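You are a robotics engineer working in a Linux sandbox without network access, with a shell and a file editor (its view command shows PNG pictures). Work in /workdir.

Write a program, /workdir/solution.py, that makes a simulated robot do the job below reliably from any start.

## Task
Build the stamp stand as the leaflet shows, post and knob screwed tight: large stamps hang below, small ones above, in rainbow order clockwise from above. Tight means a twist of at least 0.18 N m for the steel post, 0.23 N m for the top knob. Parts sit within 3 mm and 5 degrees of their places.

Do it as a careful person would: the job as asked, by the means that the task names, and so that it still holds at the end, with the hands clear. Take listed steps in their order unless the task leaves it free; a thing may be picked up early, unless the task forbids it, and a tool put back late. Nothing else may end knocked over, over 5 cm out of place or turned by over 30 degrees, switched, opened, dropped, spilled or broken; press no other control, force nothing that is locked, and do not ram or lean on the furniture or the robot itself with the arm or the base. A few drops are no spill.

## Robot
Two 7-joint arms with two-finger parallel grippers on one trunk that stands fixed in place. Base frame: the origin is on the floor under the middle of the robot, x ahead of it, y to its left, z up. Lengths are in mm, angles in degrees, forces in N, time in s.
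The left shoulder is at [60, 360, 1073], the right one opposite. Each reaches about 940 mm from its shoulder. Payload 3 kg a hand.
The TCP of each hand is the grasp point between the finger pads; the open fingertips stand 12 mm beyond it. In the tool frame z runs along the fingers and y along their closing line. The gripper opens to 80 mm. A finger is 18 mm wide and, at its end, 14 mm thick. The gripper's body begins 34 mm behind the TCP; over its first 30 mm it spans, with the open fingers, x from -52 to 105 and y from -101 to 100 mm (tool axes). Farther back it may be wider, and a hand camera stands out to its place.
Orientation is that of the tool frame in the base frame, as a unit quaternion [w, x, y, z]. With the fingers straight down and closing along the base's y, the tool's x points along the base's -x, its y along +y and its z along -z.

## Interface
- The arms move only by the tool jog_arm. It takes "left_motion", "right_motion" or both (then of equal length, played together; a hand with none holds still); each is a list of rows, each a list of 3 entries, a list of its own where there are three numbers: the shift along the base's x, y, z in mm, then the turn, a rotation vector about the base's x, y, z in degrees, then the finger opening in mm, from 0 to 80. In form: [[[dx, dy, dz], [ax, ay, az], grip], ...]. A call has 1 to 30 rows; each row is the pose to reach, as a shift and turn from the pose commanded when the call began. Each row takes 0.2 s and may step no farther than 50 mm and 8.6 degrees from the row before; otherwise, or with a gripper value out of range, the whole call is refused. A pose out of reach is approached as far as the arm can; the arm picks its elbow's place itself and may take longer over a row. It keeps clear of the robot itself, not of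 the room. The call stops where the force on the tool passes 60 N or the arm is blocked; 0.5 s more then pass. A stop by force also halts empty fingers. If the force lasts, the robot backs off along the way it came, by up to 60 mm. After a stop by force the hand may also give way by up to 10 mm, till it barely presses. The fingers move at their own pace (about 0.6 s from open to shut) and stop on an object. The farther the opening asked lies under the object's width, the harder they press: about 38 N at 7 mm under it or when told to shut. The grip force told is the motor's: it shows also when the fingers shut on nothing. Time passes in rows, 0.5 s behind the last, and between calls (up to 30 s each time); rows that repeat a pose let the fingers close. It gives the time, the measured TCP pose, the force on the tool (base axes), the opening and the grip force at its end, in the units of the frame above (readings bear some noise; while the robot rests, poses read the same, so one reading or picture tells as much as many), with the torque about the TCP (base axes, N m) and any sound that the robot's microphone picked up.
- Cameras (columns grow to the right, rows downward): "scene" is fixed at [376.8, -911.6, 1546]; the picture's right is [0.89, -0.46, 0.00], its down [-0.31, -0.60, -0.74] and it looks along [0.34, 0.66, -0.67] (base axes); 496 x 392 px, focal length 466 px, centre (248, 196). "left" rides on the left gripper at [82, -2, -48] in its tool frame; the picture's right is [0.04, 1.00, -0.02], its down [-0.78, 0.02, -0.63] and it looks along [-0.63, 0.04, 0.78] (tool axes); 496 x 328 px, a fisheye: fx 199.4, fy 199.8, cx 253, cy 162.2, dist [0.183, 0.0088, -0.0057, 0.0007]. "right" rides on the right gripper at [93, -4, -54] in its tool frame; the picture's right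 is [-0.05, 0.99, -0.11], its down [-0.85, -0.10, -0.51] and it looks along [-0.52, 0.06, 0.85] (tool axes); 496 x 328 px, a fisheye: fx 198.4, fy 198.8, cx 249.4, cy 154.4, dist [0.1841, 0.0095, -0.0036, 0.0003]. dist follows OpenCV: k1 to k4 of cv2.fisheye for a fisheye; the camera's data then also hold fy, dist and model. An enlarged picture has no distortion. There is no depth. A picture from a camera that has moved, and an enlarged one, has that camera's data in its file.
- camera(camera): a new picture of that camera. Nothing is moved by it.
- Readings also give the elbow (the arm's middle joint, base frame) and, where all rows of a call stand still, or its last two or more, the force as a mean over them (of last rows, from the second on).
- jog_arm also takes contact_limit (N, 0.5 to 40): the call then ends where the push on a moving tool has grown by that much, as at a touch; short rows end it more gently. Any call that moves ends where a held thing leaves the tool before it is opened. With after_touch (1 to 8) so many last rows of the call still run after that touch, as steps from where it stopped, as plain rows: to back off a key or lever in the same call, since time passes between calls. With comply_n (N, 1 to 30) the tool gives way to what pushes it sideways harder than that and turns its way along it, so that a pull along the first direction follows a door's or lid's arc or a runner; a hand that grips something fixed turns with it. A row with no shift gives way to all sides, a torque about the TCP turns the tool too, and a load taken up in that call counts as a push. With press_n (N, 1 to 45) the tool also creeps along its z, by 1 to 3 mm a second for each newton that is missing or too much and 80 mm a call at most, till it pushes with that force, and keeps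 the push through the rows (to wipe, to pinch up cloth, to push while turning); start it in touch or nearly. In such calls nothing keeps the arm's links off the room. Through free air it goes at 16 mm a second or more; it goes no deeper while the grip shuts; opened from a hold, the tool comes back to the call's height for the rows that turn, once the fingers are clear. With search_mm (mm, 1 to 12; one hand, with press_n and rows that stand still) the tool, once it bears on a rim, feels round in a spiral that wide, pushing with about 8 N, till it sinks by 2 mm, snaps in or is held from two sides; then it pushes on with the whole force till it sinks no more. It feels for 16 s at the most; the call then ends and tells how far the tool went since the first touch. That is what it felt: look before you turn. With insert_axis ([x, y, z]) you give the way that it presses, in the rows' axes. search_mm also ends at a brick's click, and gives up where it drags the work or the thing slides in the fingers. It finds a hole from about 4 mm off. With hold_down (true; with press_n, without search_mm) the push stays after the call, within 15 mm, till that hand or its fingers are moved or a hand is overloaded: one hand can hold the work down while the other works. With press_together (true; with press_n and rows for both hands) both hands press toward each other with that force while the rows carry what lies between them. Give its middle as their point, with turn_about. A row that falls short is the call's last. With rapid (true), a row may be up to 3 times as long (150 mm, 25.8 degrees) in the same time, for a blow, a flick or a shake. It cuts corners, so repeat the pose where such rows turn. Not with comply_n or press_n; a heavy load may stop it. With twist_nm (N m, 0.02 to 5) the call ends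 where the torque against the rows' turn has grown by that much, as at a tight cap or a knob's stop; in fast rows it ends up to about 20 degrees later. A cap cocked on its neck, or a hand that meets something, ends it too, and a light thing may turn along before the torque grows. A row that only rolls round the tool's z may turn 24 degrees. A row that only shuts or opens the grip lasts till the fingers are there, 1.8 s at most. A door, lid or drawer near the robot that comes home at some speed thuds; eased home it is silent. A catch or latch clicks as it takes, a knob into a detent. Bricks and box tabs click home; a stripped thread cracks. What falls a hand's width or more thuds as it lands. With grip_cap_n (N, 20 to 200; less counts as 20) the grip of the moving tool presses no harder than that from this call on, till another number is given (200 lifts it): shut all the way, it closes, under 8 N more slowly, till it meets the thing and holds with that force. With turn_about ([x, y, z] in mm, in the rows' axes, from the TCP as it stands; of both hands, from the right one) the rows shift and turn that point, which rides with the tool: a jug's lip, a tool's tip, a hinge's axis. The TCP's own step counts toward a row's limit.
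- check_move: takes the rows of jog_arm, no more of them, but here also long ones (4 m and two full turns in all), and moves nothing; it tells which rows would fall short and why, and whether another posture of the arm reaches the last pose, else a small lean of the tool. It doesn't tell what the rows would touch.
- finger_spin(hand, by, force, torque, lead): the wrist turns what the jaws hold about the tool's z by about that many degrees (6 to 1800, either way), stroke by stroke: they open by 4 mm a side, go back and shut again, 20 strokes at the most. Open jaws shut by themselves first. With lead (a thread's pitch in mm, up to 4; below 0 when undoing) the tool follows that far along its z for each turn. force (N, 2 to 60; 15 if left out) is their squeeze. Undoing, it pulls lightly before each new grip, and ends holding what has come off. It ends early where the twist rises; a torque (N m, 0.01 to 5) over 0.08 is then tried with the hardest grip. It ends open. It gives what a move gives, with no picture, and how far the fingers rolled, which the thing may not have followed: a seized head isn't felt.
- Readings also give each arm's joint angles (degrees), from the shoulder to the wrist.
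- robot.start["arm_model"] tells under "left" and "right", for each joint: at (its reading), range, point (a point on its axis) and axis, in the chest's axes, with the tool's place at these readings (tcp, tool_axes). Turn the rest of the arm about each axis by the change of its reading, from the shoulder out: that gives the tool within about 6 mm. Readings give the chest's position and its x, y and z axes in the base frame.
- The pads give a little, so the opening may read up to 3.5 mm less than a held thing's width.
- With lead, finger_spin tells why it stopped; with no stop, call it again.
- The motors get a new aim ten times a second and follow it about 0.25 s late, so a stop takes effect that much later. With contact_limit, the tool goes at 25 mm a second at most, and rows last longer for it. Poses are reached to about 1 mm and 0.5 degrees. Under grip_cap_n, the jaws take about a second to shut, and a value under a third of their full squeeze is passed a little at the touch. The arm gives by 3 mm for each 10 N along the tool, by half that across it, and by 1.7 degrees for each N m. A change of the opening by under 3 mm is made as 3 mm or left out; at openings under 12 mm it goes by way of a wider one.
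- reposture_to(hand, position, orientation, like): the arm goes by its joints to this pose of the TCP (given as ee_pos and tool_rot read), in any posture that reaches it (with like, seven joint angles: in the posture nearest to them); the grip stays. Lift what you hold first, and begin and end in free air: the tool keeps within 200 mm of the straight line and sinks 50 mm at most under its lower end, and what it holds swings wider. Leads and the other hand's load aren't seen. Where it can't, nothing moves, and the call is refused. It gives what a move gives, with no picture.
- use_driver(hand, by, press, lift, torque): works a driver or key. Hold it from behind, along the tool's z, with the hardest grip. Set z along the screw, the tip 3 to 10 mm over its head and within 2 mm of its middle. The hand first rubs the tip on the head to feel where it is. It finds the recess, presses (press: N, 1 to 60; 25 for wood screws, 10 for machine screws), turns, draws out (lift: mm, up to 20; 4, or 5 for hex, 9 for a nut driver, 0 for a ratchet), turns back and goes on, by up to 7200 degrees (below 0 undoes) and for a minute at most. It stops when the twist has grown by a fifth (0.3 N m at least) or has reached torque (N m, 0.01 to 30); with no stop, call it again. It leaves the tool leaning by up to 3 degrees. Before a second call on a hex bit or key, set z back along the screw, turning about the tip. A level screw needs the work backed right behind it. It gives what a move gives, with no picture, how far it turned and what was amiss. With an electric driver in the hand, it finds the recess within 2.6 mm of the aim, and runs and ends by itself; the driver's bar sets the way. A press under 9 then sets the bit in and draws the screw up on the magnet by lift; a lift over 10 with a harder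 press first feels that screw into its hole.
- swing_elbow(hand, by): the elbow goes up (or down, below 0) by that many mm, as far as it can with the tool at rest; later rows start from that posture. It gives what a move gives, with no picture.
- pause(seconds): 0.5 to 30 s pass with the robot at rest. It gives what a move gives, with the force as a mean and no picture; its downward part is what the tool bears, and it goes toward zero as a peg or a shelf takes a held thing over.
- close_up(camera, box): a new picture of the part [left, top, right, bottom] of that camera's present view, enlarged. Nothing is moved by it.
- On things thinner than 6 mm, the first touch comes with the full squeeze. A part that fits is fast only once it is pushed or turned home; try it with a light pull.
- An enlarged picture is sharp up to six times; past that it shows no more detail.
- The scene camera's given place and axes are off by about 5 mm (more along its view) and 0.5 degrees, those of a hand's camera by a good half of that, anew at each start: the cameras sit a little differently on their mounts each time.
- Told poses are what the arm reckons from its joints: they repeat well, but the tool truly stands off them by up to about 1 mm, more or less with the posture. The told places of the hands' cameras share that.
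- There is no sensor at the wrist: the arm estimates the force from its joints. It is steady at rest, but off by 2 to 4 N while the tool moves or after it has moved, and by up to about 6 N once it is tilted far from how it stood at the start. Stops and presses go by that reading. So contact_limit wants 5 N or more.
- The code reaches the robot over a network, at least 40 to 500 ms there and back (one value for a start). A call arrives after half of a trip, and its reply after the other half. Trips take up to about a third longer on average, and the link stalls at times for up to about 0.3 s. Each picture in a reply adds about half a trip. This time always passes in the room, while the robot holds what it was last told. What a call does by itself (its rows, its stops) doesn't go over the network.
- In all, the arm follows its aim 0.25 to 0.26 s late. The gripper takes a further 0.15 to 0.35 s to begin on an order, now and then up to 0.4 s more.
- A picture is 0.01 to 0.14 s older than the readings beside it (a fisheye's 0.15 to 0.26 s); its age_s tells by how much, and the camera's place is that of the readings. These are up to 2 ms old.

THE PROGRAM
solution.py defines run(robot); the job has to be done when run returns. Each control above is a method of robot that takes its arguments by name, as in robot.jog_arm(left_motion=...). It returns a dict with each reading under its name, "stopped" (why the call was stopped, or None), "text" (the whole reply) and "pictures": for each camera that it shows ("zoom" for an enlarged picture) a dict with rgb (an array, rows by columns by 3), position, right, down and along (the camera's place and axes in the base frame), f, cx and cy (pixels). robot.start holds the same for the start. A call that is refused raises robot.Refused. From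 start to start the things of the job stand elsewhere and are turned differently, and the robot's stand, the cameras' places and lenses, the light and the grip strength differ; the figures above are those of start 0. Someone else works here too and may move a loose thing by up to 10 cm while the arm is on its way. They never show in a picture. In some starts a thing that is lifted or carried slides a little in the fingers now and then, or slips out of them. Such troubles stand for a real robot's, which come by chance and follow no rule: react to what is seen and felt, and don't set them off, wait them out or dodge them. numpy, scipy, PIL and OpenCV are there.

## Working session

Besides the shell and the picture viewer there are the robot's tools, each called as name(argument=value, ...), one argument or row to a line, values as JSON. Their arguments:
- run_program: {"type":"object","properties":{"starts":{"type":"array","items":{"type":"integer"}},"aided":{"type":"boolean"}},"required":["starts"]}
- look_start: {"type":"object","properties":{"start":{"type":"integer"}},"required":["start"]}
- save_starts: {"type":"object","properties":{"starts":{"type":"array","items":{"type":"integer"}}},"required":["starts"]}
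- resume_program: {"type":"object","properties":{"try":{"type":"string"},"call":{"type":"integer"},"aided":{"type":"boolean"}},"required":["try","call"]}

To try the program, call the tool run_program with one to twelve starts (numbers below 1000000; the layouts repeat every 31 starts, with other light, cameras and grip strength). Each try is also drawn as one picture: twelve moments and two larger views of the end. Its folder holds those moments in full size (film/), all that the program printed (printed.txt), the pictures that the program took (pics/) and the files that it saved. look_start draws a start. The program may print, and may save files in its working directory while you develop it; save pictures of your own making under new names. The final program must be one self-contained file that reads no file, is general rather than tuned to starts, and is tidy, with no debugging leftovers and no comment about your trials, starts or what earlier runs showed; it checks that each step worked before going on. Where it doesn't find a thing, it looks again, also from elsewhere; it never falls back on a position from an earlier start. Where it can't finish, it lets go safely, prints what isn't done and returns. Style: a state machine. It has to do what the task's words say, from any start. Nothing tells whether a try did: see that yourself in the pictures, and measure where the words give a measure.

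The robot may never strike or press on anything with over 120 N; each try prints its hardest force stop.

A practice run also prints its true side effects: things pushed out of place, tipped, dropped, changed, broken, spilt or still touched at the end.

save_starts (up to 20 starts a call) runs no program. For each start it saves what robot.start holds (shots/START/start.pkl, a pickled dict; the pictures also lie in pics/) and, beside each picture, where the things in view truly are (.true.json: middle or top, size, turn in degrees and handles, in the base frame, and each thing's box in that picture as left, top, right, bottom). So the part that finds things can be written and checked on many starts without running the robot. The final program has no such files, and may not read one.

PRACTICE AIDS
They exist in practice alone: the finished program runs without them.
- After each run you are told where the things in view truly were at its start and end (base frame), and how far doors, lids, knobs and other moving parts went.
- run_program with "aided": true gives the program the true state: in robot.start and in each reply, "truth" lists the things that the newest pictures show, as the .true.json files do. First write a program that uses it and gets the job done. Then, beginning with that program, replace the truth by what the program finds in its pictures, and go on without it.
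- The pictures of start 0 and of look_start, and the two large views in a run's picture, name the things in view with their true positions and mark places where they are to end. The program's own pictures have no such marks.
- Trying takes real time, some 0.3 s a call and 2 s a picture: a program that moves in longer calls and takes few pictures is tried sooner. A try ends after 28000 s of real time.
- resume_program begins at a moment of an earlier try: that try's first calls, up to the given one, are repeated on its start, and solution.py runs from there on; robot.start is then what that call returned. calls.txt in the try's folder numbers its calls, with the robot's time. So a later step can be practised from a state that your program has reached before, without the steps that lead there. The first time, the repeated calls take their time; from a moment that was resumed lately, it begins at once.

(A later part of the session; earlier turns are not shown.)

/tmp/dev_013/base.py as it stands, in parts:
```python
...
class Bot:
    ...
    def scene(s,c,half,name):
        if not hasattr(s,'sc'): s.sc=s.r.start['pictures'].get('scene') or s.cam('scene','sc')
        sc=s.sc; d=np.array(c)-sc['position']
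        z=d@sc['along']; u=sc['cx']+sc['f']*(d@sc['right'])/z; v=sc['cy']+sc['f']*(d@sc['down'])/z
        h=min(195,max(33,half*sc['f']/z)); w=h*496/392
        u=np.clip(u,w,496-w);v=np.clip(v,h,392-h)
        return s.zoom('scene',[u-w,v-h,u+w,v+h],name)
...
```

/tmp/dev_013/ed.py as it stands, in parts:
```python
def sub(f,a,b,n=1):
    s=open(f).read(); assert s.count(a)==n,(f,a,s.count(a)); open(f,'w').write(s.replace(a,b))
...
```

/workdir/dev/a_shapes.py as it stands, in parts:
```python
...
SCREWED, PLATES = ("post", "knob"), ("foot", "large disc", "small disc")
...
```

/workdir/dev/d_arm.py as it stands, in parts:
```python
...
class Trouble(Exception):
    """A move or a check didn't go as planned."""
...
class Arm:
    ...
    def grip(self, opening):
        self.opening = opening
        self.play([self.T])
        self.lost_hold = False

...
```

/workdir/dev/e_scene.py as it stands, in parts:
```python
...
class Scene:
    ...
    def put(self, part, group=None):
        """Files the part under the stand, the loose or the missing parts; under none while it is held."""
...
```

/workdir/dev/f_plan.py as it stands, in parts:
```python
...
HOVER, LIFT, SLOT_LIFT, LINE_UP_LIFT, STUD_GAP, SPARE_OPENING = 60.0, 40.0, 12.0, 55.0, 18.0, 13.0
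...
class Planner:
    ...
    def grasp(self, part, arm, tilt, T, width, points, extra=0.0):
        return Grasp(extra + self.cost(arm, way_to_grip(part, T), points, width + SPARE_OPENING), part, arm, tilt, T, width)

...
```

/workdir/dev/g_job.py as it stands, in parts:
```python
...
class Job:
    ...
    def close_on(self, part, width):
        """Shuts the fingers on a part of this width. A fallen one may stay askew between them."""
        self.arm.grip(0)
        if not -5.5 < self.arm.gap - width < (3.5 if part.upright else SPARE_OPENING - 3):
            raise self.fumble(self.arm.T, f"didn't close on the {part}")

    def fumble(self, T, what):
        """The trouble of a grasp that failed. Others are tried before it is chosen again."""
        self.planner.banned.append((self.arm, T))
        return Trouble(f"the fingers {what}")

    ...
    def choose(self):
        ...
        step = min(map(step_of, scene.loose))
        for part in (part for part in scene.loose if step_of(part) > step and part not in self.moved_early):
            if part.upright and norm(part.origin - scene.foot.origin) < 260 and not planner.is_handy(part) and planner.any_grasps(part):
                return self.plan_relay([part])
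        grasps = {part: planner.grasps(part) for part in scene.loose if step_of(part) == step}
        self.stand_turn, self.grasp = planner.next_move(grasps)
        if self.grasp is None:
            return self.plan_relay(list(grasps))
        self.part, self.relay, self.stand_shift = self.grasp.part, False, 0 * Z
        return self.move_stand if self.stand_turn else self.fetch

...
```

```bash
cd /workdir/dev && cat c_find.py
```

```text
# ---------------------------------------------------------------- finding things

WORK_AREA = ((240.0, 1060.0), (-900.0, 700.0))
LEAFLET_COLUMNS, LEAFLET_ROWS = (-132.0, 0.0, 132.0), (36.0, 64.0, 118.0, 208.0)
LEAFLET_UPRIGHTS, LEAFLET_RULES = (-196.3, -65.4, 65.4, 196.3), (10.0, 95.7, 181.4, 267.0)
OTHER_SIZE = {"large stamp": "small stamp", "small stamp": "large stamp"}
POOR_FIT, GOOD_FIT, SURE_FIT, CLEAR_FIT = 0.38, 0.5, 0.6, 0.85


def work_grid(step, z):
    x, y = np.meshgrid(*(np.arange(low, high, step) for low, high in WORK_AREA), indexing="ij")
    return np.stack([x, y, np.full_like(x, z)], -1)


def find_desk_height(views):
    """The level at which neighbouring views agree best on what is dark."""
    def discord(z):
        grid, differing, shared = work_grid(6.0, z), 0.0, 1.0
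        seen = [(view.shows(pixels), sample(view.stuff["black"], pixels)) for view in views for pixels in [view.project(grid)]]
        for (shown_a, a), (shown_b, b) in zip(seen, seen[1:]):
            differing += abs(a - b)[shown_a & shown_b].sum()
            shared += (shown_a & shown_b).sum()
        return differing / shared

    eye = min(view.T[2, 3] for view in views)
    rough = min(np.arange(eye - 560, eye - 240, 10.0), key=discord)
    return min(rough + np.arange(-8.0, 9.0, 2.0), key=discord)


def find_leaflet(views, foot):
    """The pose of the leaflet's lower edge (x away from the reader), by its grid of pictures."""
    back, side, yaw = (a.ravel() for a in np.meshgrid(np.arange(60.0, 300, 6), np.arange(-240.0, 241, 10), np.arange(-27.0, 28, 3)))
    away, left = heading(yaw), heading(yaw + 90)
    edge = foot.origin + back[:, None] * away + side[:, None] * left
    slope = away * np.sin(np.radians(LEAFLET_LEAN)) + Z * np.cos(np.radians(LEAFLET_LEAN))
    total, count = np.zeros(len(yaw)), np.full(len(yaw), 6.0)
    for view in views:
        light = cv2.GaussianBlur(view.rgb.min(2), (0, 0), 2.5)
        for column, row in itertools.product(LEAFLET_COLUMNS, LEAFLET_ROWS):
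            pixels = view.project(edge + slope * row + left * (column + np.array([0, -52, 52]))[:, None, None])
            ink, *paper = sample(light, pixels)
            shown = view.shows(pixels).all(0)
            total += shown * np.clip(np.minimum(*paper) - ink, -20, 70)
            count += shown
    rating = total / count
    if rating.max() < 20:
        return None
    weights = np.maximum(rating - 0.93 * rating.max(), 0)
    return pose(np.average(edge, 0, weights), turn(Z * np.average(yaw, 0, weights)))


def refine_leaflet(leaflet, views):
    """The leaflet's pose, scaled to its size, by the thin lines between its pictures."""
    marks = [(0, y, z) for y in LEAFLET_UPRIGHTS for z in np.linspace(LEAFLET_RULES[0], LEAFLET_RULES[-1], 30)]
    marks += [(0, y, z) for z in LEAFLET_RULES for y in np.linspace(LEAFLET_UPRIGHTS[0], LEAFLET_UPRIGHTS[-1], 30)]
    marks = np.array(marks) @ turn(Y * LEAFLET_LEAN).T
    lines = [np.minimum(cv2.morphologyEx(view.rgb.mean(2), cv2.MORPH_BLACKHAT, np.ones((5, 5))), 10) for view in views]
    lines = [cv2.GaussianBlur(image, (0, 0), 1.3) - cv2.GaussianBlur(image, (0, 0), 5.0) for image in lines]

    def changed(change):
        return leaflet @ pose([*change[:2], 0], turn(Z * change[2]) * change[3])

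    def blankness(change):
        points = apply(changed(change), marks)
        return -sum(sample(image, pixels)[view.shows(pixels)].sum()
                    for view, image in zip(views, lines) for pixels in [view.project(points)])

    bounds = [(-30, 30), (-25, 25), (-6, 6), (0.9, 1.1)]
    return changed(optimize.differential_evolution(blankness, bounds, popsize=25, seed=0, polish=False).x)


def find_block(post, views):
    """The pose of the wooden block that the post comes on, scaled to its size."""
    def wood_seen(T):
        points = apply(T, BLOCK_TOP)
        return sum(view.tint(view.project(points), WARM)[view.sees(points)].sum() for view in views)

    return max((pose(post.origin, turn(Z * yaw) * post.scale) for yaw in range(0, 360, 3)), key=wood_seen)


def resting_poses(part, fallen):
    """The ways in which the part can rest on a level z = 0, with its key piece over the origin."""
    if not fallen:
        tilts = [np.eye(3)]
    elif part.kind in PLATES:
        tilts = []
    else:
        (_, foot_radius, _, foot_top), *_ = cylinders = part.cylinders()
        _, key_radius, key_low, key_top = cylinders[KEY_PIECE[part.kind]]
        spans = [key_top - foot_top] if part.colour else [np.inf] + [key_low] * (part.kind == "knob")
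        slants = np.degrees(np.arctan2(foot_radius - key_radius, spans))
        tilts = [turn(Z * yaw) @ turn(Y * (90 + slant)) for slant in slants for yaw in range(0, 360, 6 if part.kind == "post" else 12)]
        tilts += [turn(Y * 180)] * (part.kind == "knob")
    _, _, low, high = part.cylinders()[KEY_PIECE[part.kind]]
    poses = []
    for R in tilts:
        key = R[:, 2] * (low + high) / 2
        poses.append(pose([-key[0], -key[1], -part.at(pose(rotation=R)).lowest], R))
    return poses


def likeness_at(part, shifts, views):
    """For each shift of the part, how well the views show its materials there and not around it."""
    total, count = np.zeros(len(shifts)), np.full(len(shifts), 0.3)
    spokes = heading(np.arange(0.0, 360.0, 17.2 if part.kind in PLATES else 36.0))[:, None]
    rings = ((0.85 if part.kind in PLATES else 0.62, 0), (1.08, 5))
    pieces = [piece for piece in part.cylinders() if piece[1] > 0.3 * part.radius and piece[0] != "light"]
    for view in views:
        rating, shown = 0.0, view.sees(part.centre + shifts, 8)
        for material, radius, low, high in pieces:
            middle = part.origin + part.axis * (low + high) / 2 + shifts[shown]
            ray = unit(middle - view.eye)
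            side = unit(np.cross(ray, part.axis))
            cosine = abs(ray @ part.axis)[:, None]
            length = (high - low) / 2 * np.sqrt(1 - np.minimum(cosine, 1) ** 2) + radius * cosine
            inside, outside = (
                view.likeness(view.project(middle + spokes[..., :1] * side * (radius * share + more)
                                           + spokes[..., 1:2] * np.cross(ray, side) * (length * share + more)),
                              material, part.hues).mean(0) for share, more in rings)
            rating = rating + (inside - outside) / len(pieces)
        total[shown] += rating
        count += shown
    return total / count


def halo_at(post, shifts, views):
    """For each shift of the lying post, how well the views show the band of shade along its flanks."""
    height, radius, side = np.transpose([(height, radius, side) for _, radius, low, high in post.cylinders()
                                         for height in np.arange(low + 3, high, 11.0) for side in (-1, 1)])[..., None, None]
    total, count = np.zeros(len(shifts)), np.full(len(shifts), 0.3)
    for view in views:
        shown = view.sees(post.centre + shifts, 8)
        spine = post.origin + shifts[shown] + post.axis * height
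        outward = side * unit(np.cross(post.centre + shifts[shown] - view.eye, post.axis))
        flank, beyond = spine + outward * radius, spine + outward * (radius + 16)
        total[shown] += (view.sees(flank) * sample(view.stuff["steel"], view.project(flank))
                         - sample(view.stuff["steel"], view.project(beyond)) / 2).mean(0)
        count += shown
    return total / count


def on_its_edges(post, views):
    """The nearby pose of the lying post, with either end ahead, that has the most edges under its outline."""
    shifts = np.concatenate([np.outer(np.arange(-20, 21, 1.5), post.axis) + np.cross(post.axis, Z) * aside for aside in range(-5, 6)])
    options = []
    for angle in (end + off for end in (0, 180) for off in np.arange(-7.5, 8, 2.5)):
        trial, edges = post.at(turned(post.T, Z * angle, post.centre)), np.zeros(len(shifts))
        for outline in (Outline(trial, view) for view in views):
            strength = outline.strength(outline.view.project(outline.points() + shifts[:, None]))
            edges += np.minimum(strength, 16).sum(-1) * outline.share / max(1, len(outline.local))
        options.append((edges.max(), shifted(trial.T, shifts[edges.argmax()])))
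    return post.at(max(options, key=lambda option: option[0])[1])


def rivals(part, others):
    """The other parts that could be mistaken for this one."""
    return [other for other in others if other is not part and (other.colour or not part.colour)]


def candidates(part, views, level, fallen=False, others=(), most=7, variants=1):
    """Likely poses of a part that rests on the given level: so many variants at each of the likeliest spots."""
    material, radius, low, high = part.cylinders()[KEY_PIECE[part.kind]]
    rated, shifts = [], {}
    for T in resting_poses(part, fallen):
        height = round(T[2, 3] + T[2, 2] * (low + high) / 2)
        if height not in shifts:
            grid = work_grid(3.0 + radius / 20, level).reshape(-1, 3)
            keys = grid + Z * height
            votes = sum(view.sees(keys) * (view.likeness(view.project(keys), material, part.hues) - 0.25) for view in views)
            grid = grid[votes > 0]
            for other in rivals(part, others):
                grid = grid[other.distance(grid + Z * height) > 0.5 * min(radius, 12.0)]
            shifts[height] = grid
        if len(shifts[height]):
            rating = (halo_at if fallen and material == "steel" else likeness_at)(part.at(T), shifts[height], views)
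            rated += [(rating[k], shifts[height][k], T) for k in np.argsort(-rating)[:600] if rating[k] > 0.12]
    spots = []
    for _, shift, T in sorted(rated, key=lambda entry: -entry[0]):
        spot = next((spot for spot in spots if norm(shift - spot[0][0]) < 1.2 * radius), None)
        if spot is None:
            spots += [[(shift, T)]] * (len(spots) < most)
        elif len(spot) < variants and all(norm(shift - s) > 0.45 * radius or T[:3, 2] @ U[:3, 2] < 0.94 for s, U in spot):
            spot.append((shift, T))
    return [part.at(shifted(T, shift)) for spot in spots for shift, T in spot]


def turn_to_slots(disc, views):
    """Turns a disc to where its slots show in the views."""
    angles = np.arange(-30.0, 30.0, 1.5)
    spokes = heading(angles[:, None, None] + np.arange(0, 360, 60)[:, None]) * (disc.radius - np.array([[5], [11], [17]]))
    points = apply(disc.T, spokes + Z * PLATE / 2)
    light = sum((view.shows(pixels) * (1 - sample(view.stuff["black"], pixels))).sum((1, 2))
                for view in views for pixels in [view.project(points)])
    disc.T = turned(disc.T, disc.axis * angles[ndimage.gaussian_filter1d(light, 2, mode="wrap").argmax()])


def desk_freedoms(part):
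    """How a resting part may be fitted. A plate is so wide that the hand's small error in height shows on it."""
    may_turn = "disc" in part.kind or not part.upright
    return ON_DESK + (pivot(Z),) * may_turn + (0.15 * slide(Z),) * (part.kind in PLATES)


def fit_resting(part, views, others, reach):
    """Fits a part that rests on a level. A disc that fits badly may have been turned."""
    if fit([part], views, desk_freedoms(part), others, reach) < CLEAR_FIT and "disc" in part.kind:
        second = part.at(part.T)
        turn_to_slots(second, views)
        if fit([second], views, desk_freedoms(part), others) > part.score + 0.03:
            part.T, part.score = second.T, second.score
    return part.score


def fit_loose(part, views, others, reach):
    """Fits a part that rests on the desk. A disc that doesn't fit lying flat may lean on something."""
    fit_resting(part, views, others, reach)
    if "disc" in part.kind and part.score < CLEAR_FIT and all(view.pins_down(part.centre) for view in views):
        leaning = part.at(part.T)
        for span in (14.0, 8.0, 4.0):
            turn_to_slots(leaning, views)
            fit([leaning], views, [way(axis) for way in (slide, pivot) for axis in (X, Y, Z)], others, span)
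        if leaning.score > max(part.score + 0.1, 0.75) and angle_between(leaning.axis, part.axis) > 2.5:
            part.T, part.score = leaning.T, leaning.score
    return part.score


def can_tell(part, view, others):
    """Whether the view shows enough of the part to know it by. The post has only its shape to go by."""
    share = Outline(part, view, others).share
    if part.kind == "post":
        return share > 0.65 and abs(unit(view.eye - part.centre) @ part.axis) < 0.92
    return share > 0.3


def single_scores(part, views, others):
    """How well the part fits each view by itself."""
    reach = min(4.0, guess_reach(part))
    return np.array([fit([part.at(part.T)], [view], desk_freedoms(part), others, reach) if can_tell(part, view, others) else 0.0
                     for view in views])


def guess_reach(part):
    """How far off a guess of the part may be."""
    return 14.0 if part.kind in PLATES else 2.0 if part.kind == "post" and not part.upright else 6.0


def witnesses(part, views, others):
    """Fits a part that has been guessed at, and returns the views that bear it out."""
    if fit_loose(part, views, others, guess_reach(part)) < POOR_FIT:
        return []
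    spine = np.array([part.origin + part.axis * (low + high) / 2 for _, _, low, high in part.cylinders()])
    if any(other.distance(spine).min() < 2 for other in rivals(part, others)):
        return []
    scores = single_scores(part, views, others)
    if part.kind in OTHER_SIZE and scores.max() >= SURE_FIT:
        twin = part.at(part.T)
        twin.kind = OTHER_SIZE[part.kind]
        if single_scores(twin, views, others)[scores > 0].sum() > scores.sum() + 0.02:
            return []
    return [view for view, score in zip(views, scores) if score >= SURE_FIT]


def stands_on_wood(part, views):
    ring = part.origin + RING * (part.radius + 9)
    wood = np.concatenate([sample(view.stuff["wood"], view.project(ring))[view.sees(ring)] for view in views])
    return wood.sum() > 0.4 * len(wood)


def sightings(part, views, desk, others, thorough):
    """The places on the desk where the part seems to be, each with a rating. Only a thorough search finds fallen parts."""
    ways = [(desk + BLOCK_HEIGHT * part.scale, False)] * (part.kind == "post") + [(desk, False)] + [(desk, True)] * thorough
    for level, fallen in ways:
        variants = {"knob": (1, 30), "post": (5, 1)}.get(part.kind, (1, 2))[fallen]
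        for guess in candidates(part, views, level, fallen, others, variants=variants):
            if fallen and part.kind == "post":
                guess = on_its_edges(guess, views)
            seen_in = witnesses(guess, views, others)
            two_sided = any(guess.shows_two_sides(a.eye, b.eye) for a, b in itertools.combinations(seen_in, 2))
            if seen_in and (thorough or two_sided or guess.score > 0.8):
                guess.only_seen_from = None if two_sided else seen_in[0].eye
                on_its_level = part.kind != "post" or (level > desk) == stands_on_wood(guess, views)
                rating = guess.score - 0.3 * (len(seen_in) < min(2, len(views))) - 0.15 * (not on_its_level)
                yield rating - 0.1 * fallen, guess
                if rating > CLEAR_FIT:
                    return


def rough_fit(part, view):
    """The part fitted to one view with its size left free, which needs no calibrated camera."""
    trial = part.at(part.T)
    for reach in (18.0, 10.0, 4.0):
        if "disc" in part.kind:
            turn_to_slots(trial, [view])
        fit([trial], [view], (*desk_freedoms(trial), GROW), reach=reach)
    return trial


def first_sight(kind, scale, views, desk, others):
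    """Finds the foot or a disc before the cameras are calibrated."""
    found = []
    for guess in candidates(Part(kind, pose(), scale), views, desk, others=others, most=5):
        trials = [rough_fit(guess, view) for view in views if Outline(guess, view).share > 0.6]
        trials = sorted((trial for trial in trials if abs(trial.scale / scale - 1) < 0.13), key=lambda trial: -trial.score)
        if trials and trials[0].score > GOOD_FIT:
            found.append((np.mean([trial.score for trial in trials[:2]]), trials[0]))
    return max(found, key=lambda entry: entry[0])[1] if found else None


def hue_of(stamp, views, others):
    pixels = [(view, view.project(stamp.point(61.0) + RING * 5)) for view in views if Outline(stamp, view, others).share > 0.2]
    hues = [hue for view, at in pixels for hue in sample(view.hue, at, nearest=True)[view.tint(at, stamp.hues) > 0.3]]
    return np.median(hues) if hues else stamp.hue


def tell_colours_apart(stamps):
    """Gives the stamps of each size their colours in the order of their hues."""
    for kind in OTHER_SIZE:
        tier = sorted((stamp for stamp in stamps if stamp.kind == kind), key=lambda stamp: RAINBOW.index(stamp.colour))
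        seen = sorted(((stamp.hue, stamp.T) for stamp in tier), key=lambda entry: entry[0])
        for stamp, (hue, T) in zip(tier, seen):
            stamp.hue, stamp.T = hue, T


def measure_hold(part, hold, view, others):
    """The pose of a held part in the tool frame, which may have slid or swung since it was gripped."""
    closing = view.tool[:3, 1]
    across = unit(np.cross(closing, Z))
    spin = [pivot((view.tool @ hold)[:3, 2])] * ("disc" in part.kind)
    best, to_beat = hold, GOOD_FIT
    guesses = [(0, 0, 0.04, 2.5, 0.06)] + [(drop, swung, 0.08, 4.0, 0.03) for drop in (0, 6, 12, 18, 24) for swung in (0, 15, -15)]
    for drop, swung, play, reach, lead in guesses:
        trial = part.at(shifted(turned(view.tool @ hold, closing * swung, view.tool[:3, 3]), -drop * Z))
        if spin:
            turn_to_slots(trial, [view])
        if fit([trial], [view], [slide(Z), slide(closing), play * slide(across), pivot(closing), *spin], others, reach) > to_beat:
            best, to_beat = inverse(view.tool) @ trial.T, trial.score + lead
        if trial.score > CLEAR_FIT:
            break
    return best
```

```bash
cd /workdir/dev && sed -n 272,325p g_job.py; cat x7.py; cat mk
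```

```text
        parts = []
        for kind in PLATES:
            parts.append(first_sight(kind, parts[0].scale if parts else scale, views, desk, parts))
            if parts[-1] is None:
                raise Trouble(f"the {kind} isn't to be seen")
        leaflet = find_leaflet(views, parts[0])
        if leaflet is None:
            raise Trouble("the leaflet isn't to be seen")
        for part in parts * self.calibrated:
            part.scale = scale
        self.scene = Scene(desk, parts[0], parts[1:], refine_leaflet(leaflet, views) if self.calibrated else leaflet)
        self.planner = Planner(self.scene, self.arms)
        return self.take_stock if self.calibrated else self.calibrate

    def calibrate(self):
        """Looks at a large part from all round, to learn how a camera sits, the desk's height and the kit's scale."""
        arm = self.use(next(arm for arm in self.arms[::-1] if arm not in self.measures))
        part = min(self.scene.known, key=lambda part: norm(part.origin - arm.shoulder))
        azimuth, views = arm.azimuth(part.origin), []
        for roll, tilt, height in CALIBRATION_POSES:
            T = pose(part.origin + Z * height, tool_axes(azimuth - arm.side * roll, tilt))
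            self.travel(shifted(T, -heading(azimuth) * max(20 + 1.5 * abs(tilt), 1.1 * (arm.stretch(T) - 680))))
            views.append(arm.look(part.point(10.0), 110.0))
            if rough_fit(part, views[-1]).score < GOOD_FIT:
                raise Trouble(f"the {part} isn't where it was")
        if fit_mount(part, views, ()) < 0.7:
            raise Trouble(f"the {arm.hand} camera's views don't agree")
        arm.mount = views[0].mount
        self.measures[arm] = part.origin[2], part.scale
        self.park(arm)
        return self.survey if self.calibrated else self.calibrate

    def take_stock(self):
        """Finds all parts in the views of the calibrated cameras."""
        self.scene.check_plates(self.views)
        self.scene.look_for_missing(self.views)
        return self.search

    def search(self):
        """Looks from other places until nothing is missing and every part has been seen from two sides."""
        scene = self.scene
        last_seen = ([scene.foot] * (not scene.stand_known) + scene.missing + scene.doubtful + [scene.foot])[0].origin
        outlooks = [(last_seen, roll) for roll in SEARCH_ROLLS] + [(spot, roll) for roll in SEARCH_ROLLS[:2] for spot in SEARCH_GRID]
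        for spot, roll in outlooks:
            if scene.missing or not scene.stand_known:
                self.look_around(spot, roll)
            for part in scene.doubtful:
                if part in scene.doubtful:
                    self.confirm(part)
            if scene.complete:
                return self.sort_out if scene.area is None else self.choose
        print(f"Not found: the {[*scene.missing, *scene.doubtful, 'stand'][0]}.")
        return self.finish

# dev test: let the post and the knob fall once each somewhere on their way
_dl = Job.deliver; _done = set()
def deliver(job):
    p, arm = job.part, job.arm
    nxt = _dl(job)
    if p.kind in DROP and p.kind not in _done and nxt.__name__ in ('mount', 'hang'):
        _done.add(p.kind); log('DEVDROP', p)
        goal = job.planner.way_in(p, job.scene.place_of(p), job.hold, job.spin)[0]
        poses = arm.through(job.planner.route(arm, goal, job.load()) or [shifted(arm.T, 20 * Z)])
        poses = poses[:max(3, int(len(poses) * np.random.default_rng(int(job.scene.desk * 1000)).uniform(0.2, 0.8)))][:30]
        rows = arm.rows(arm.T, poses)
        for r in rows[-3:]: r[2] = 45.0
        arm.call('jog_arm', **{arm.hand + '_motion': rows})
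        arm.grip(45); arm.grip(0); job.way_out = []
        raise Trouble('dev drop')
    return nxt
Job.deliver = deliver
DROP = SCREWED
#!/bin/bash
# mk [final] | mk [VAR=value ...] [resume=statefile]
cd /workdir/dev
cat a_shapes.py b_vision.py c_find.py d_arm.py e_scene.py f_plan.py g_job.py > ../solution.py
[ "$1" = final ] && exit
cat z_dev.py >> ../solution.py
for a in "$@"; do case $a in resume=*) echo "RESUME='$(base64 -w0 ../runs/${a#resume=})'";; *.py) cat $a;; *) echo "$a";; esac >> ../solution.py; done
python3 -m py_compile ../solution.py; rm -rf ../__pycache__
```

```bash
cd /workdir/dev && ./mk final && wc /workdir/solution.py && ls /workdir && ls /workdir/runs 2>/dev/null | tail -5
```

```text
  2409  14250 119777 /workdir/solution.py
dev
dev_bak_015
dev_bak_023
dev_bak_025
dev_bak_029
mont.py
pics
runs
shots
solution.py
start0
tr.py
031_start133
031_start135
031_start136
031_start138
031_start139
```

```bash
cd /workdir/dev && cat f_plan.py; cat ed.py; cat tr
```

```text
# ---------------------------------------------------------------- planning

HAND_BOXES = (
    ((-22, -103, -60), (22, 103, -33)),
    ((-33, -103, -106), (33, 103, -55)),
    ((-54, -19, -84), (-28, 19, -43)),
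    ((25, -20, -104), (80, 20, -66)),
    ((-50, -92, -160), (50, 92, -104)),
    ((-62, -62, -270), (62, 62, -160)),
)
GRASP_TILTS = {"stamp": (0, 8, 15, 22, 30, 38, 45, -15, -25, -35, -45, -55), "disc": (0, 10, 20, -12, -22, -32, -42),
               "other": (0, 12, 24, 38, 46, 54, -15, -30, -42, -52)}
LYING_TILTS, MAKESHIFT_TILTS, MAKESHIFT_SKEWS = (-48, -43), (-58, -48, -35, -20, 0, 15), (0, 14, -14, 28, -28)
HOVER, LIFT, SLOT_LIFT, LINE_UP_LIFT, STUD_GAP, SPARE_OPENING = 60.0, 40.0, 12.0, 55.0, 18.0, 13.0
ELBOW_SWIVELS = (0, -65, 65)  # the arm picks its elbow's place; the first one must be clear, the others had better be
EASY_COST = 16.0
LEAST_ROOM, SURE_ROOM, AMPLE_ROOM, TRAVEL_ROOM = 2.5, 6.0, 12.0, 16.0

Grasp = collections.namedtuple("Grasp", "cost part arm tilt T width")


def fingertip_depth(tilt):
    return 12 * np.cos(np.radians(tilt)) + 9 * abs(np.sin(np.radians(tilt)))


def grasp_height(part, tilt):
    """How far above its lower end an upright part is gripped."""
    if part.colour:
        return HEAD_UNDER * part.scale + 2.5 + fingertip_depth(tilt)
    if "disc" in part.kind:
        return PLATE * part.scale + 1.8 + fingertip_depth(tilt)
    return KNOB_UNDER * part.scale + 8 if part.kind == "knob" else STUD_TOP * part.scale - 30


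def hover_over(T):
    return shifted(T, -HOVER * T[:3, 2])


def lift_of(part, T):
    """The shift that lifts a part which is gripped with the tool at T."""
    return LIFT * Z if part.upright else -HOVER * T[:3, 2]


def way_to_grip(part, T):
    return [hover_over(T), shifted(T, -T[:3, 2] * HOVER / 3), shifted(T, lift_of(part, T) * 0.8), T]


def slides_freely(part, shift, points):
    """Whether the part can be shifted past the points. Those that it already touches don't count."""
    points = points[(part.distance(points) > 3) & (norm(points - part.centre) < 250)]
    return not any((part.distance(points - share * shift) < 1).any() for share in (0.25, 0.5, 0.75, 1.0))


def cheapest(grasps):
    return sorted((grasp for grasp in grasps if np.isfinite(grasp.cost)), key=lambda grasp: grasp.cost)


class Planner:
    """Chooses grasps and ways that the arms can reach and that keep them clear of everything."""

    def __init__(self, scene, arms, least_room=LEAST_ROOM):
        self.scene, self.arms, self.least_room = scene, arms, least_room
        self.banned, self.blocked = [], None

    def room(self, arm, T, points, opening, held=None):
        """The least distance from the arm, and from what it holds (in the tool frame), to the points."""
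        camera = arm.mount[:3, 3] - 11 * arm.mount[:3, 2]
        boxes = np.array([*HAND_BOXES, (camera - 19, camera + 19), *finger_boxes(min(opening, FULL_OPENING))], float)
        middles, halves = boxes.mean(1), (boxes[:, 1] - boxes[:, 0]) / 2
        lowest = T[2, 3] + middles @ T[2, :3] - halves @ abs(T[2, :3])
        room = min(30.0, lowest[:len(HAND_BOXES) + 1].min() - self.scene.desk)
        local = (points - T[:3, 3]) @ T[:3, :3]
        local = local[(abs(local[:, 0]) < 150) & (abs(local[:, 1]) < 130)]
        near = np.asfortranarray(local[local[:, 2] < 40])
        if len(near):
            room = min(room, np.sqrt((np.maximum(abs(near.T - middles[..., None]) - halves[..., None], 0) ** 2).sum(1).min()))
        if held is not None and len(local):
            room = min(room, held.distance(local).min())
        wrist_height = T[2, 3] - WRIST_BACK * T[2, 2] - 1.3 * WRIST_ASIDE * norm(T[:2, 2])
        tall = points[points[:, 2] > wrist_height - LIMB_RADIUS - 40]
        tall = tall[norm(tall - arm.shoulder) < arm.stretch(T) + 2 * LIMB_RADIUS]
        if len(tall):
            usual, *swung = (cdist(balls, tall).min() - LIMB_RADIUS for balls in arm.forearm(T, ELBOW_SWIVELS))
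            room = min(room, usual, max(min(swung), self.least_room + 0.5))
        return room

    def cost(self, arm, poses, points, opening, held=None):
        """How awkward a run through the poses is; infinite if it can't be done."""
        last = poses[-1]
        if not all(arm.reaches(T) for T in poses) or any(
                arm is other and norm(T[:3, 3] - last[:3, 3]) < 15 and norm(turn_vector(T[:3, :3].T @ last[:3, :3])) < 16
                for other, T in self.banned):
            return np.inf
        room = np.inf
        for T in poses[::-1]:
            room = min(room, self.room(arm, T, points, opening, held))
            if room < self.least_room:
                return np.inf
        return (max(0.0, AMPLE_ROOM - room) + np.interp(arm.stretch(last), (630, EASY_STRETCH, MOST_STRETCH), (0, 4, 9))
                + 0.05 * angle_between(last[:3, 2], -Z) + 0.02 * abs(arm.roll(last)))

    def grasp(self, part, arm, tilt, T, width, points, extra=0.0):
        return Grasp(extra + self.cost(arm, way_to_grip(part, T), points, width + SPARE_OPENING), part, arm, tilt, T, width)

    def grasps(self, part):
        """The grasps with which the part can be stood upright: the best for each arm and each tilt of the tool."""
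        points = self.scene.obstacles_near(part, part.origin, part in self.scene.stand[1:])
        if not part.upright:
            slant = 90 - angle_between(part.axis, Z)
            tilts = [*LYING_TILTS, *np.arange(LYING_TILTS[-1] + 7, LYING_TILTS[-1] + slant + 1, 7)]
            return [] if part.upside_down else self.lying_grasps(part, points, GRIP_PIECE[part.kind], tilts, (0,))
        return cheapest(self.upright_grasps(part, points, 0.0))

    def upright_grasps(self, part, points, short):
        """Grasps of a standing part, with the fingers stopping `short` of its axis."""
        tilts = GRASP_TILTS.get(part.kind.split()[-1], GRASP_TILTS["other"]) if slides_freely(part, LIFT * Z, points) else ()
        lean = turn(swing(Z, part.axis))
        for tilt, arm in itertools.product(tilts, self.arms):
            point = part.origin + part.axis * grasp_height(part, tilt)
            if arm.stretch(pose(point, tool_axes(arm.azimuth(point), abs(tilt)))) < MOST_STRETCH + short:
                poses = (pose(point - np.copysign(short, tilt) * heading(yaw), lean @ tool_axes(yaw, tilt))
                         for yaw in arm.azimuth(point) + np.arange(0, 360, 12))
                yield from cheapest(self.grasp(part, arm, tilt, T, part.grip_width, points, short) for T in poses)[:1]

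    def lying_grasps(self, part, points, piece, tilts, skews):
        """Grasps of one piece of a fallen part, or of its two ends, with the tool's yaw off its axis by the skews."""
        _, radius, low, high = (None, part.height / 2, 0.0, part.height) if piece is None else part.cylinders()[piece]
        own = surface_points(part.kind) * part.scale
        around = np.concatenate([points, apply(part.T, own[(own[:, 2] < low - 1) | (own[:, 2] > high + 1)])])
        found = []
        for arm, tilt, skew, gap in itertools.product(self.arms, tilts, skews, (2.0, 7.5)):
            point = part.origin + part.axis * (low + high) / 2
            point[2] = max(point[2], self.scene.desk + gap + fingertip_depth(tilt))
            T = pose(point, tool_axes(bearing(part.axis) + skew, tilt))
            found.append(self.grasp(part, arm, tilt, T, 2 * radius, around, gap + 0.25 * abs(wrap(skew, 180)) * norm(part.axis[:2])))
        return [grasp for grasp in cheapest(found) if slides_freely(part, lift_of(part, grasp.T), points)]

    def any_grasps(self, part):
        """The grasps of the part, or else those with which it can at least be laid somewhere else."""
        grasps, points = self.grasps(part), self.scene.obstacles_near(part, part.origin, False)
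        if part.upright:
            return grasps or cheapest(grasp for short in (4.0, 7.5) for grasp in self.upright_grasps(part, points, short))
        if part.upside_down:
            steepest_first = (self.lying_grasps(part, points, GRIP_PIECE[part.kind], [tilt], range(0, 360, 15)) for tilt in MAKESHIFT_TILTS)
            return next(filter(None, steepest_first), [])
        skews = [end + skew for end in (0, 180) for skew in MAKESHIFT_SKEWS]
        ways = [(piece, skews) for piece, (material, radius, _, _) in enumerate(part.cylinders()) if material != "light" and radius < 25]
        if part.height < FULL_OPENING - 2:
            ways.append((None, (90, -90)))
        return grasps or cheapest(grasp for piece, skews in ways
                                  for grasp in self.lying_grasps(part, points, piece, MAKESHIFT_TILTS, skews))

    def is_handy(self, part):
        """Whether the part can be gripped as it lies, or where it stands when its turn has come."""
        if part.kind == "foot" or not part.upright:
            return part.upright or bool(self.grasps(part))
        later = Planner(self.scene.cleared(part), self.arms, SURE_ROOM)
        return any(later.upright_grasps(part, later.scene.obstacles_near(part, part.origin, False), 0.0))

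    def way_in(self, part, place, hold, spin, on_desk=False):
        """The tool's poses that bring a held part to a place, turned by `spin` about the upright."""
        if on_desk:
            offsets = [LIFT * Z, 0 * Z]
        elif part.colour:
            out = place[:3, 0] * (SEAT_DEPTH * part.scale + part.radius + 11)
            offsets = [out + LINE_UP_LIFT * Z, out + SLOT_LIFT * Z, SLOT_LIFT * Z, 0 * Z]
        else:
            offsets = [(self.scene.mounted(STUD_OF[part.kind]).point(STUD_TOP)[2] + STUD_GAP - place[2, 3]) * Z, 0 * Z]
        return [shifted(turned(place, Z * spin, part.at(place).centre), offset) @ inverse(hold) for offset in offsets]

    def placings(self, arm, part, hold, place, on_desk=False):
        """The cost and the spin of each way to bring a held part to a place and draw back, the best first."""
        points, options = self.scene.obstacles_near(part, place[:3, 3], not on_desk), []
        opening = (arm.gap if on_desk else part.grip_width) + SPARE_OPENING
        for spin in range(0, 360, 60 if part.kind == "small disc" and not on_desk else 12):
            way = self.way_in(part, place, hold, spin, on_desk)
            cost = self.cost(arm, way, points, opening, part.at(hold))
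            if np.isfinite(cost) and np.isinf(self.cost(arm, [hover_over(way[-1])], points, opening)):
                cost = np.inf
            if part.colour and not on_desk:
                cost += 0.02 * abs(wrap(bearing(way[-1][:3, 0]) - bearing(place[:3, 0])))
            options.append((cost, spin))
        return sorted(options)

    def best_direct(self, grasps, place):
        """The grasp with which one hand best takes a part all the way to a place, and what that costs
        on top of the part's easiest grasp."""
        best = np.inf, None
        for grasp in grasps:
            cost = grasp.cost - grasps[0].cost + 10 * (grasp.tilt != 0 and grasp.part.kind in SCREWED)
            if cost < best[0] - 2:
                cost += self.placings(grasp.arm, grasp.part, inverse(grasp.T) @ grasp.part.T, place)[0][0]
                if cost < best[0]:
                    best = cost, grasp
        return best

    def next_move(self, grasps):
        """How far to turn the stand first, if at all, and the grasp to go on with; None if there is none."""
        def options(angle):
            motion = turned(pose(), -angle * Z, self.scene.foot.origin)
            found = [self.best_direct(choice, motion @ self.scene.place_of(part)) for part, choice in grasps.items()]
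            return sorted(found, key=lambda option: option[0])

        now = options(0)
        if now[0][0] < EASY_COST or not next(iter(grasps)).colour:
            return 0, now[0][1]
        turns = {angle: options(angle) for angle in range(30, 271, 30)}
        angle = min(turns, key=lambda angle: sum(min(cost, 2.5 * EASY_COST) for cost, _ in turns[angle]))
        return (angle, turns[angle][0][1]) if turns[angle][0][0] < now[0][0] - 4 else (0, now[0][1])

    def clearing_move(self, due):
        """A grasp for moving a part to a handier place: one that is due, or else one that is in the way of those."""
        self.blocked = None
        for grasp in cheapest(grasp for part in due for grasp in self.any_grasps(part)):
            return grasp
        options, unhindered = [], Planner(self.scene.cleared(), self.arms)
        for wanted in (grasp for part in due for grasp in unhindered.any_grasps(part)[:12]):
            options.append(([other for other in self.scene.loose if other is not wanted.part and self.hinders(other, wanted)], wanted))
        for others, wanted in sorted(options, key=lambda option: len(option[0])):
            for grasp in cheapest(grasp for other in others for grasp in self.any_grasps(other)):
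                self.blocked = wanted
                return grasp
        return None

    def stand_shift(self, due):
        """A shift of the whole stand over free desk, after which one of the parts can be got at; None if there is none."""
        scene = self.scene
        points, later = scene.obstacles(scene.stand), Planner(copy.copy(scene), self.arms, SURE_ROOM)
        for length, angle in itertools.product((50, 90, 130), range(0, 360, 20)):
            shift = length * heading(angle)
            later.scene.stand = [part.at(shifted(part.T, shift)) for part in scene.stand]
            if (scene.is_desk(scene.foot.origin + shift, scene.foot.radius) and self.reaches_stand(shift)
                    and all(slides_freely(part, shift * 1.1, points) for part in scene.stand) and later.clearing_move(due)):
                return shift
        return None

    def reaches_stand(self, shift=0 * Z):
        """Whether a hand can work from straight above at the top of the stand, before and after a shift."""
        top = pose(self.scene.foot.point(2 * STUD_TOP), DOWN)
        return any(max(arm.stretch(top), arm.stretch(shifted(top, shift))) < EASY_STRETCH + 10 for arm in self.arms)

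    def hinders(self, part, grasp):
        points = apply(part.T, surface_points(part.kind) * part.scale)
        return any(self.room(grasp.arm, T, points, grasp.width + SPARE_OPENING) < SURE_ROOM for T in way_to_grip(grasp.part, grasp.T))

    def resting_places(self, arm, part, hold):
        """Free places and spins to set a held part down at, the handiest first and upright if it can be."""
        foot = self.scene.foot
        builder = min(self.arms, key=lambda other: norm(foot.origin - other.shoulder))
        for lean in (lean for lean in (0, 12, 20, 90, 97, 108, 180) if angle_between(hold[:3, 2], -Z) < lean + 65):
            spots, gaps = self.scene.free_spots(part, part.height / 2 + 22 if lean > 45 else part.radius + 12)
            far = norm((spots - builder.shoulder)[:, :2]) - (740 if part is foot else 690)
            way = norm((spots - part.centre)[:, :2])
            cramped = part.radius + 55 + lean / 2 - gaps
            near_edge = np.array([70 - self.scene.inset(spot) for spot in spots])
            rating = way + 300 * (way < 35) + [6, 4, 3] @ np.maximum([far, cramped, near_edge], 0)
            resting = part.at(pose(rotation=turn(unit(swing(hold[:3, 2], -Z)) @ hold[:3, :3] * -lean)))
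            tried = []
            for spot in spots[np.argsort(rating)]:
                if len(tried) < 60 and norm(spot - arm.shoulder) < 950 and all(norm(spot - other) > 30 for other in tried):
                    tried.append(spot)
                    place = shifted(resting.T, spot - [*resting.centre[:2], resting.lowest])
                    options = self.placings(arm, part, hold, place, on_desk=True)
                    yield from ((place, spin) for cost, spin in options[:None if lean > 45 else 1] if cost < EASY_COST + 4)

    def resting_place(self, arm, part, hold):
        """The first resting place where the part will be handy and in nobody's way, or else the first of all."""
        first = None
        for place, spin in self.resting_places(arm, part, hold):
            there = part.at(self.way_in(part, place, hold, spin, on_desk=True)[-1] @ hold)
            if not (self.blocked and self.hinders(there, self.blocked)) and self.is_handy(there):
                return place, spin
            first = first or (place, spin)
        if first is None:
            raise Trouble(f"there is no place to set the {part} down")
        return first

    def route(self, arm, goal, held=None):
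        """The stations of a clear way to the goal, as low over the desk as there is one; None if there is none."""
        points, start = self.scene.obstacles(), arm.T

        def room_at(T):
            over_desk = np.inf if held is None else held.at(T @ held.T).lowest - self.scene.desk
            return min(over_desk, self.room(arm, T, points, max(arm.gap, arm.opening), held))

        ends = [(T, room_at(T) - 1) for T in (start, goal)]

        def lack(*stations):
            """The share of the wanted room that is missing on the way. Less is wanted near a cramped end."""
            worst = 0.0
            for T in (T for a, b in zip(stations, stations[1:]) for T in arm.way(a, b, step=15.0, ramp=1)):
                wanted = min(TRAVEL_ROOM, *(room + 0.15 * max(0.0, norm(T[:3, 3] - end[:3, 3]) - 40
                                            + 2 * norm(turn_vector(T[:3, :3].T @ end[:3, :3]))) for end, room in ends))
                worst = max(worst, (wanted - room_at(T)) / max(wanted, 1.0))
                if worst > 0.6 or not arm.reaches(T, 8.0):
                    return np.inf
            return worst

        def raised(T, height, back=0.0):
            T = shifted(T, Z * (height - T[2, 3]))
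            return shifted(T, -heading(arm.azimuth(T[:3, 3])) * max(back, 1.1 * (arm.stretch(T) - EASY_STRETCH)))

        def step_aside(T):
            steps = [T, hover_over(T)] + [shifted(T, 30 * heading(a) + 20 * Z) for a in range(0, 360, 45)]
            best = min(steps, key=lambda step: lack(T, step, raised(step, step[2, 3] + 120)))
            return [] if best is T else [best]

        if lack(start, goal) == 0:
            return [goal]
        leaving, coming = [start, *step_aside(start)], [*step_aside(goal), goal]
        best = lack(start, goal), [goal]
        for rise, back in itertools.product(range(0, 330, 30), (0.0, 70.0)):
            height = max(leaving[-1][2, 3], coming[0][2, 3]) + rise
            stations = [*leaving[1:], raised(leaving[-1], height, back), raised(coming[0], height, back), *coming]
            best = min(best, (lack(start, *stations), stations), key=lambda option: round(option[0], 1))
            if best[0] < 0.05:
                break
        return best[1] if np.isfinite(best[0]) else None
def sub(f,a,b,n=1):
    s=open(f).read(); assert s.count(a)==n,(f,a,s.count(a)); open(f,'w').write(s.replace(a,b))
def between(f,a,b,new):
    s=open(f).read(); assert s.count(a)==1,(f,a,s.count(a)); i=s.index(a); j=s.index(b,i+len(a)) if b else len(s); open(f,'w').write(s[:i]+new+s[j:])
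#!/bin/bash
# tr RUNPATTERN : compact list of troubles, adjusts, relays
for d in /workdir/runs/$1; do echo "== $(basename $d) $(tail -1 $d/log.txt | sed 's/  */ /g')"; grep -E 'TROUBLE|ADJUST|SET_DOWN|SEARCH|CRASH|MOVE_STAND|search_mm|reposture' $d/log.txt | sed -e 's/TROUBLE Trouble//;s/ (stopped in row [0-9]* ([a-z]* hand)//;s/; the comm.*//;s/[()"]//g' -e "s/'//g;s/the //g;s/ stamp//g;s/ right$//;s/ left$//;s/large /L/g;s/small /S/g" | awk '{n=$1; $1="";$2=""; sub(/^ +/,""); if($0~/search_mm/)$0="search_mm"; if($0=="SEARCH None")next; if(!($0 in c))o[k++]=$0; c[$0]=c[$0] " " n} END{for(i=0;i<k;i++) printf "%s:%s | ", substr(o[i],1,70), substr(c[o[i]],1,40); print ""}'; done
```

```bash
cd /workdir/dev && cat > /tmp/e.py <<'E'
from ed import *
sub('g_job.py','''        self.arm.grip(0)
        if not -5.5 < self.arm.gap - width < (3.5 if part.upright else SPARE_OPENING - 3):
            raise self.fumble(self.arm.T, f"didn't close on the {part}")
''','''        self.arm.grip(0)
        excess = self.arm.gap - width
        if excess < -5.5 and part.kind in SCREWED and part in self.scene.stand and part not in self.tight:
            self.scene.put(part, self.scene.missing)
            raise Trouble(f"the {part} has left its stud")
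        if not -5.5 < excess < (3.5 if part.upright else SPARE_OPENING - 3):
            raise self.fumble(self.arm.T, f"didn't close on the {part}")
''')
sub('g_job.py','''        self.part, self.relay, self.stand_shift = self.grasp.part, False, 0 * Z
''','''        self.part, self.stand_shift = self.grasp.part, 0 * Z
        self.relay = self.part.kind == "knob" and not self.part.upright
''')
E
PYTHONPATH=. python3 /tmp/e.py && sed -n 1,140p a_shapes.py && ./mk STOP_TIME=2200
```

```text
"""Builds the stamp stand: large disc, post, large stamps, small disc, knob, small stamps.

The parts are found by fitting their outlines to pictures from the hand cameras. Every move is
checked against a model of the arm and of the things on the desk. A state machine goes through
the leaflet's steps and checks each one before it begins the next.

Lengths are in mm, angles in degrees, forces in N. Poses are 4 x 4 matrices in the base frame.
"""
import collections
import contextlib
import copy
import functools
import itertools

import cv2
import numpy as np
from scipy import ndimage, optimize
from scipy.spatial import cKDTree
from scipy.spatial.distance import cdist
from scipy.spatial.transform import Rotation

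HANDS = ("left", "right")
RAINBOW = ("red", "orange", "yellow", "green", "blue", "purple")
WARM, GREENISH, COLD = (-50.0, 90.0), (90.0, 185.0), (185.0, 310.0)
HUE_FAMILY = dict(zip(RAINBOW, (WARM, WARM, WARM, GREENISH, COLD, COLD)))
USUAL_HUE = dict(zip(RAINBOW, (-5.0, 24.0, 50.0, 137.0, 226.0, 264.0)))
X, Y, Z = np.eye(3)


# ---------------------------------------------------------------- geometry

def norm(v):
    return np.sqrt(np.einsum("...i,...i", v, v))


def unit(v):
    return v / np.maximum(norm(v), 1e-9)[..., None]


def wrap(angle, period=360.0):
    return (angle + period / 2) % period - period / 2


def bearing(v):
    return np.degrees(np.arctan2(v[..., 1], v[..., 0]))


def heading(angle):
    a = np.radians(angle)
    return np.stack([np.cos(a), np.sin(a), 0 * a], -1)


def angle_between(a, b):
    return np.degrees(np.arccos(np.clip((unit(a) * unit(b)).sum(-1), -1, 1)))


def turn(vector):
    return Rotation.from_rotvec(vector, degrees=True).as_matrix()


def turn_vector(matrix):
    return Rotation.from_matrix(matrix).as_rotvec(degrees=True)


def swing(a, b):
    """The smallest turn, as a rotation vector, that takes direction a to direction b."""
    return unit(np.cross(a, b) + 1e-9 * X) * angle_between(a, b)


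def pose(position=(0, 0, 0), rotation=None):
    T = np.eye(4)
    T[:3, 3] = position
    if rotation is not None:
        T[:3, :3] = rotation
    return T


def inverse(T):
    return np.linalg.inv(T)


def apply(T, points):
    return points @ T[:3, :3].T + T[:3, 3]


def shifted(T, shift):
    return pose(T[:3, 3] + shift, T[:3, :3])


def turned(T, vector, about=None):
    """The pose T turned by a rotation vector about a point (its own origin if none is given)."""
    R = turn(vector)
    about = T[:3, 3] if about is None else about
    return pose(about + R @ (T[:3, 3] - about), R @ T[:3, :3])


def sheet_points(corner, across, up, step):
    a, b = np.meshgrid(*(np.linspace(0, 1, int(norm(side) / step) + 2) for side in (across, up)))
    return corner + np.outer(a, across) + np.outer(b, up)


# ---------------------------------------------------------------- the parts
# The kit's proportions at scale 1; the scale itself is measured. A part is a stack of convex
# pieces round its z axis, each with a material and a profile of (radius, height) points.

PLATE, HUB_TOP = 4.0, 16.0
SHOULDER, STUD_TOP, STUD_RADIUS = 81.3, 110.0, 3.95
HEAD_UNDER, HEAD_TOP, HEAD_RADIUS = 50.0, 72.0, 11.15
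KNOB_UNDER, KNOB_TOP, KNOB_RADIUS = 14.8, 28.9, 15.7
SEAT_DEPTH, SLOT_HALF, MOUTH_DEPTH, MOUTH_HALF = 21.6, 5.9, 6.0, 10.1
THREAD_PITCH = 1.25
BLOCK_HEIGHT, BLOCK_TOP = 12.0, sheet_points(-28 * X - 30 * Y, 106 * X, 60 * Y, 9.0)
LEAFLET_WIDTH, LEAFLET_LENGTH, LEAFLET_LEAN = 410.0, 297.0, 30.0


def cylinder(radius, low, high):
    return [(radius, low), (radius, high)]


def stamp_pieces(r):
    return [("wood", [(r - 0.8, 0.0), (r, 3.0), (r, 14.2), (r - 1.5, 16.0), (5.0, 20.0)]),
            ("paint", cylinder(4.28, 20.0, HEAD_UNDER)),
            ("paint", [(9.7, HEAD_UNDER), (HEAD_RADIUS, 50.9), (HEAD_RADIUS, 70.3), (9.8, HEAD_TOP)])]


def disc_pieces(r):
    return [("black", cylinder(r, 0.0, PLATE)), ("black", cylinder(15.0, PLATE, HUB_TOP))]


STUD = ("steel", [(STUD_RADIUS, SHOULDER), (STUD_RADIUS, 107.0), (2.3, STUD_TOP)])
SHAPES = {
    "foot": [("black", [(67.2, 0.0), (68.0, 1.0), (68.0, 7.9), (66.0, 10.6), (14.0, 16.0)]),
             ("black", cylinder(10.9, 16.0, SHOULDER)),
             STUD],
    "post": [("steel", cylinder(12.3, 0.0, 17.6)),
             ("steel", cylinder(8.9, 17.6, 61.5)),
             ("steel", cylinder(12.3, 61.5, SHOULDER)),
             STUD],
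    "knob": [("light", cylinder(10.0, 0.0, KNOB_UNDER)),
             ("black", [(KNOB_RADIUS, KNOB_UNDER), (KNOB_RADIUS, 27.0), (14.8, KNOB_TOP)])],
```

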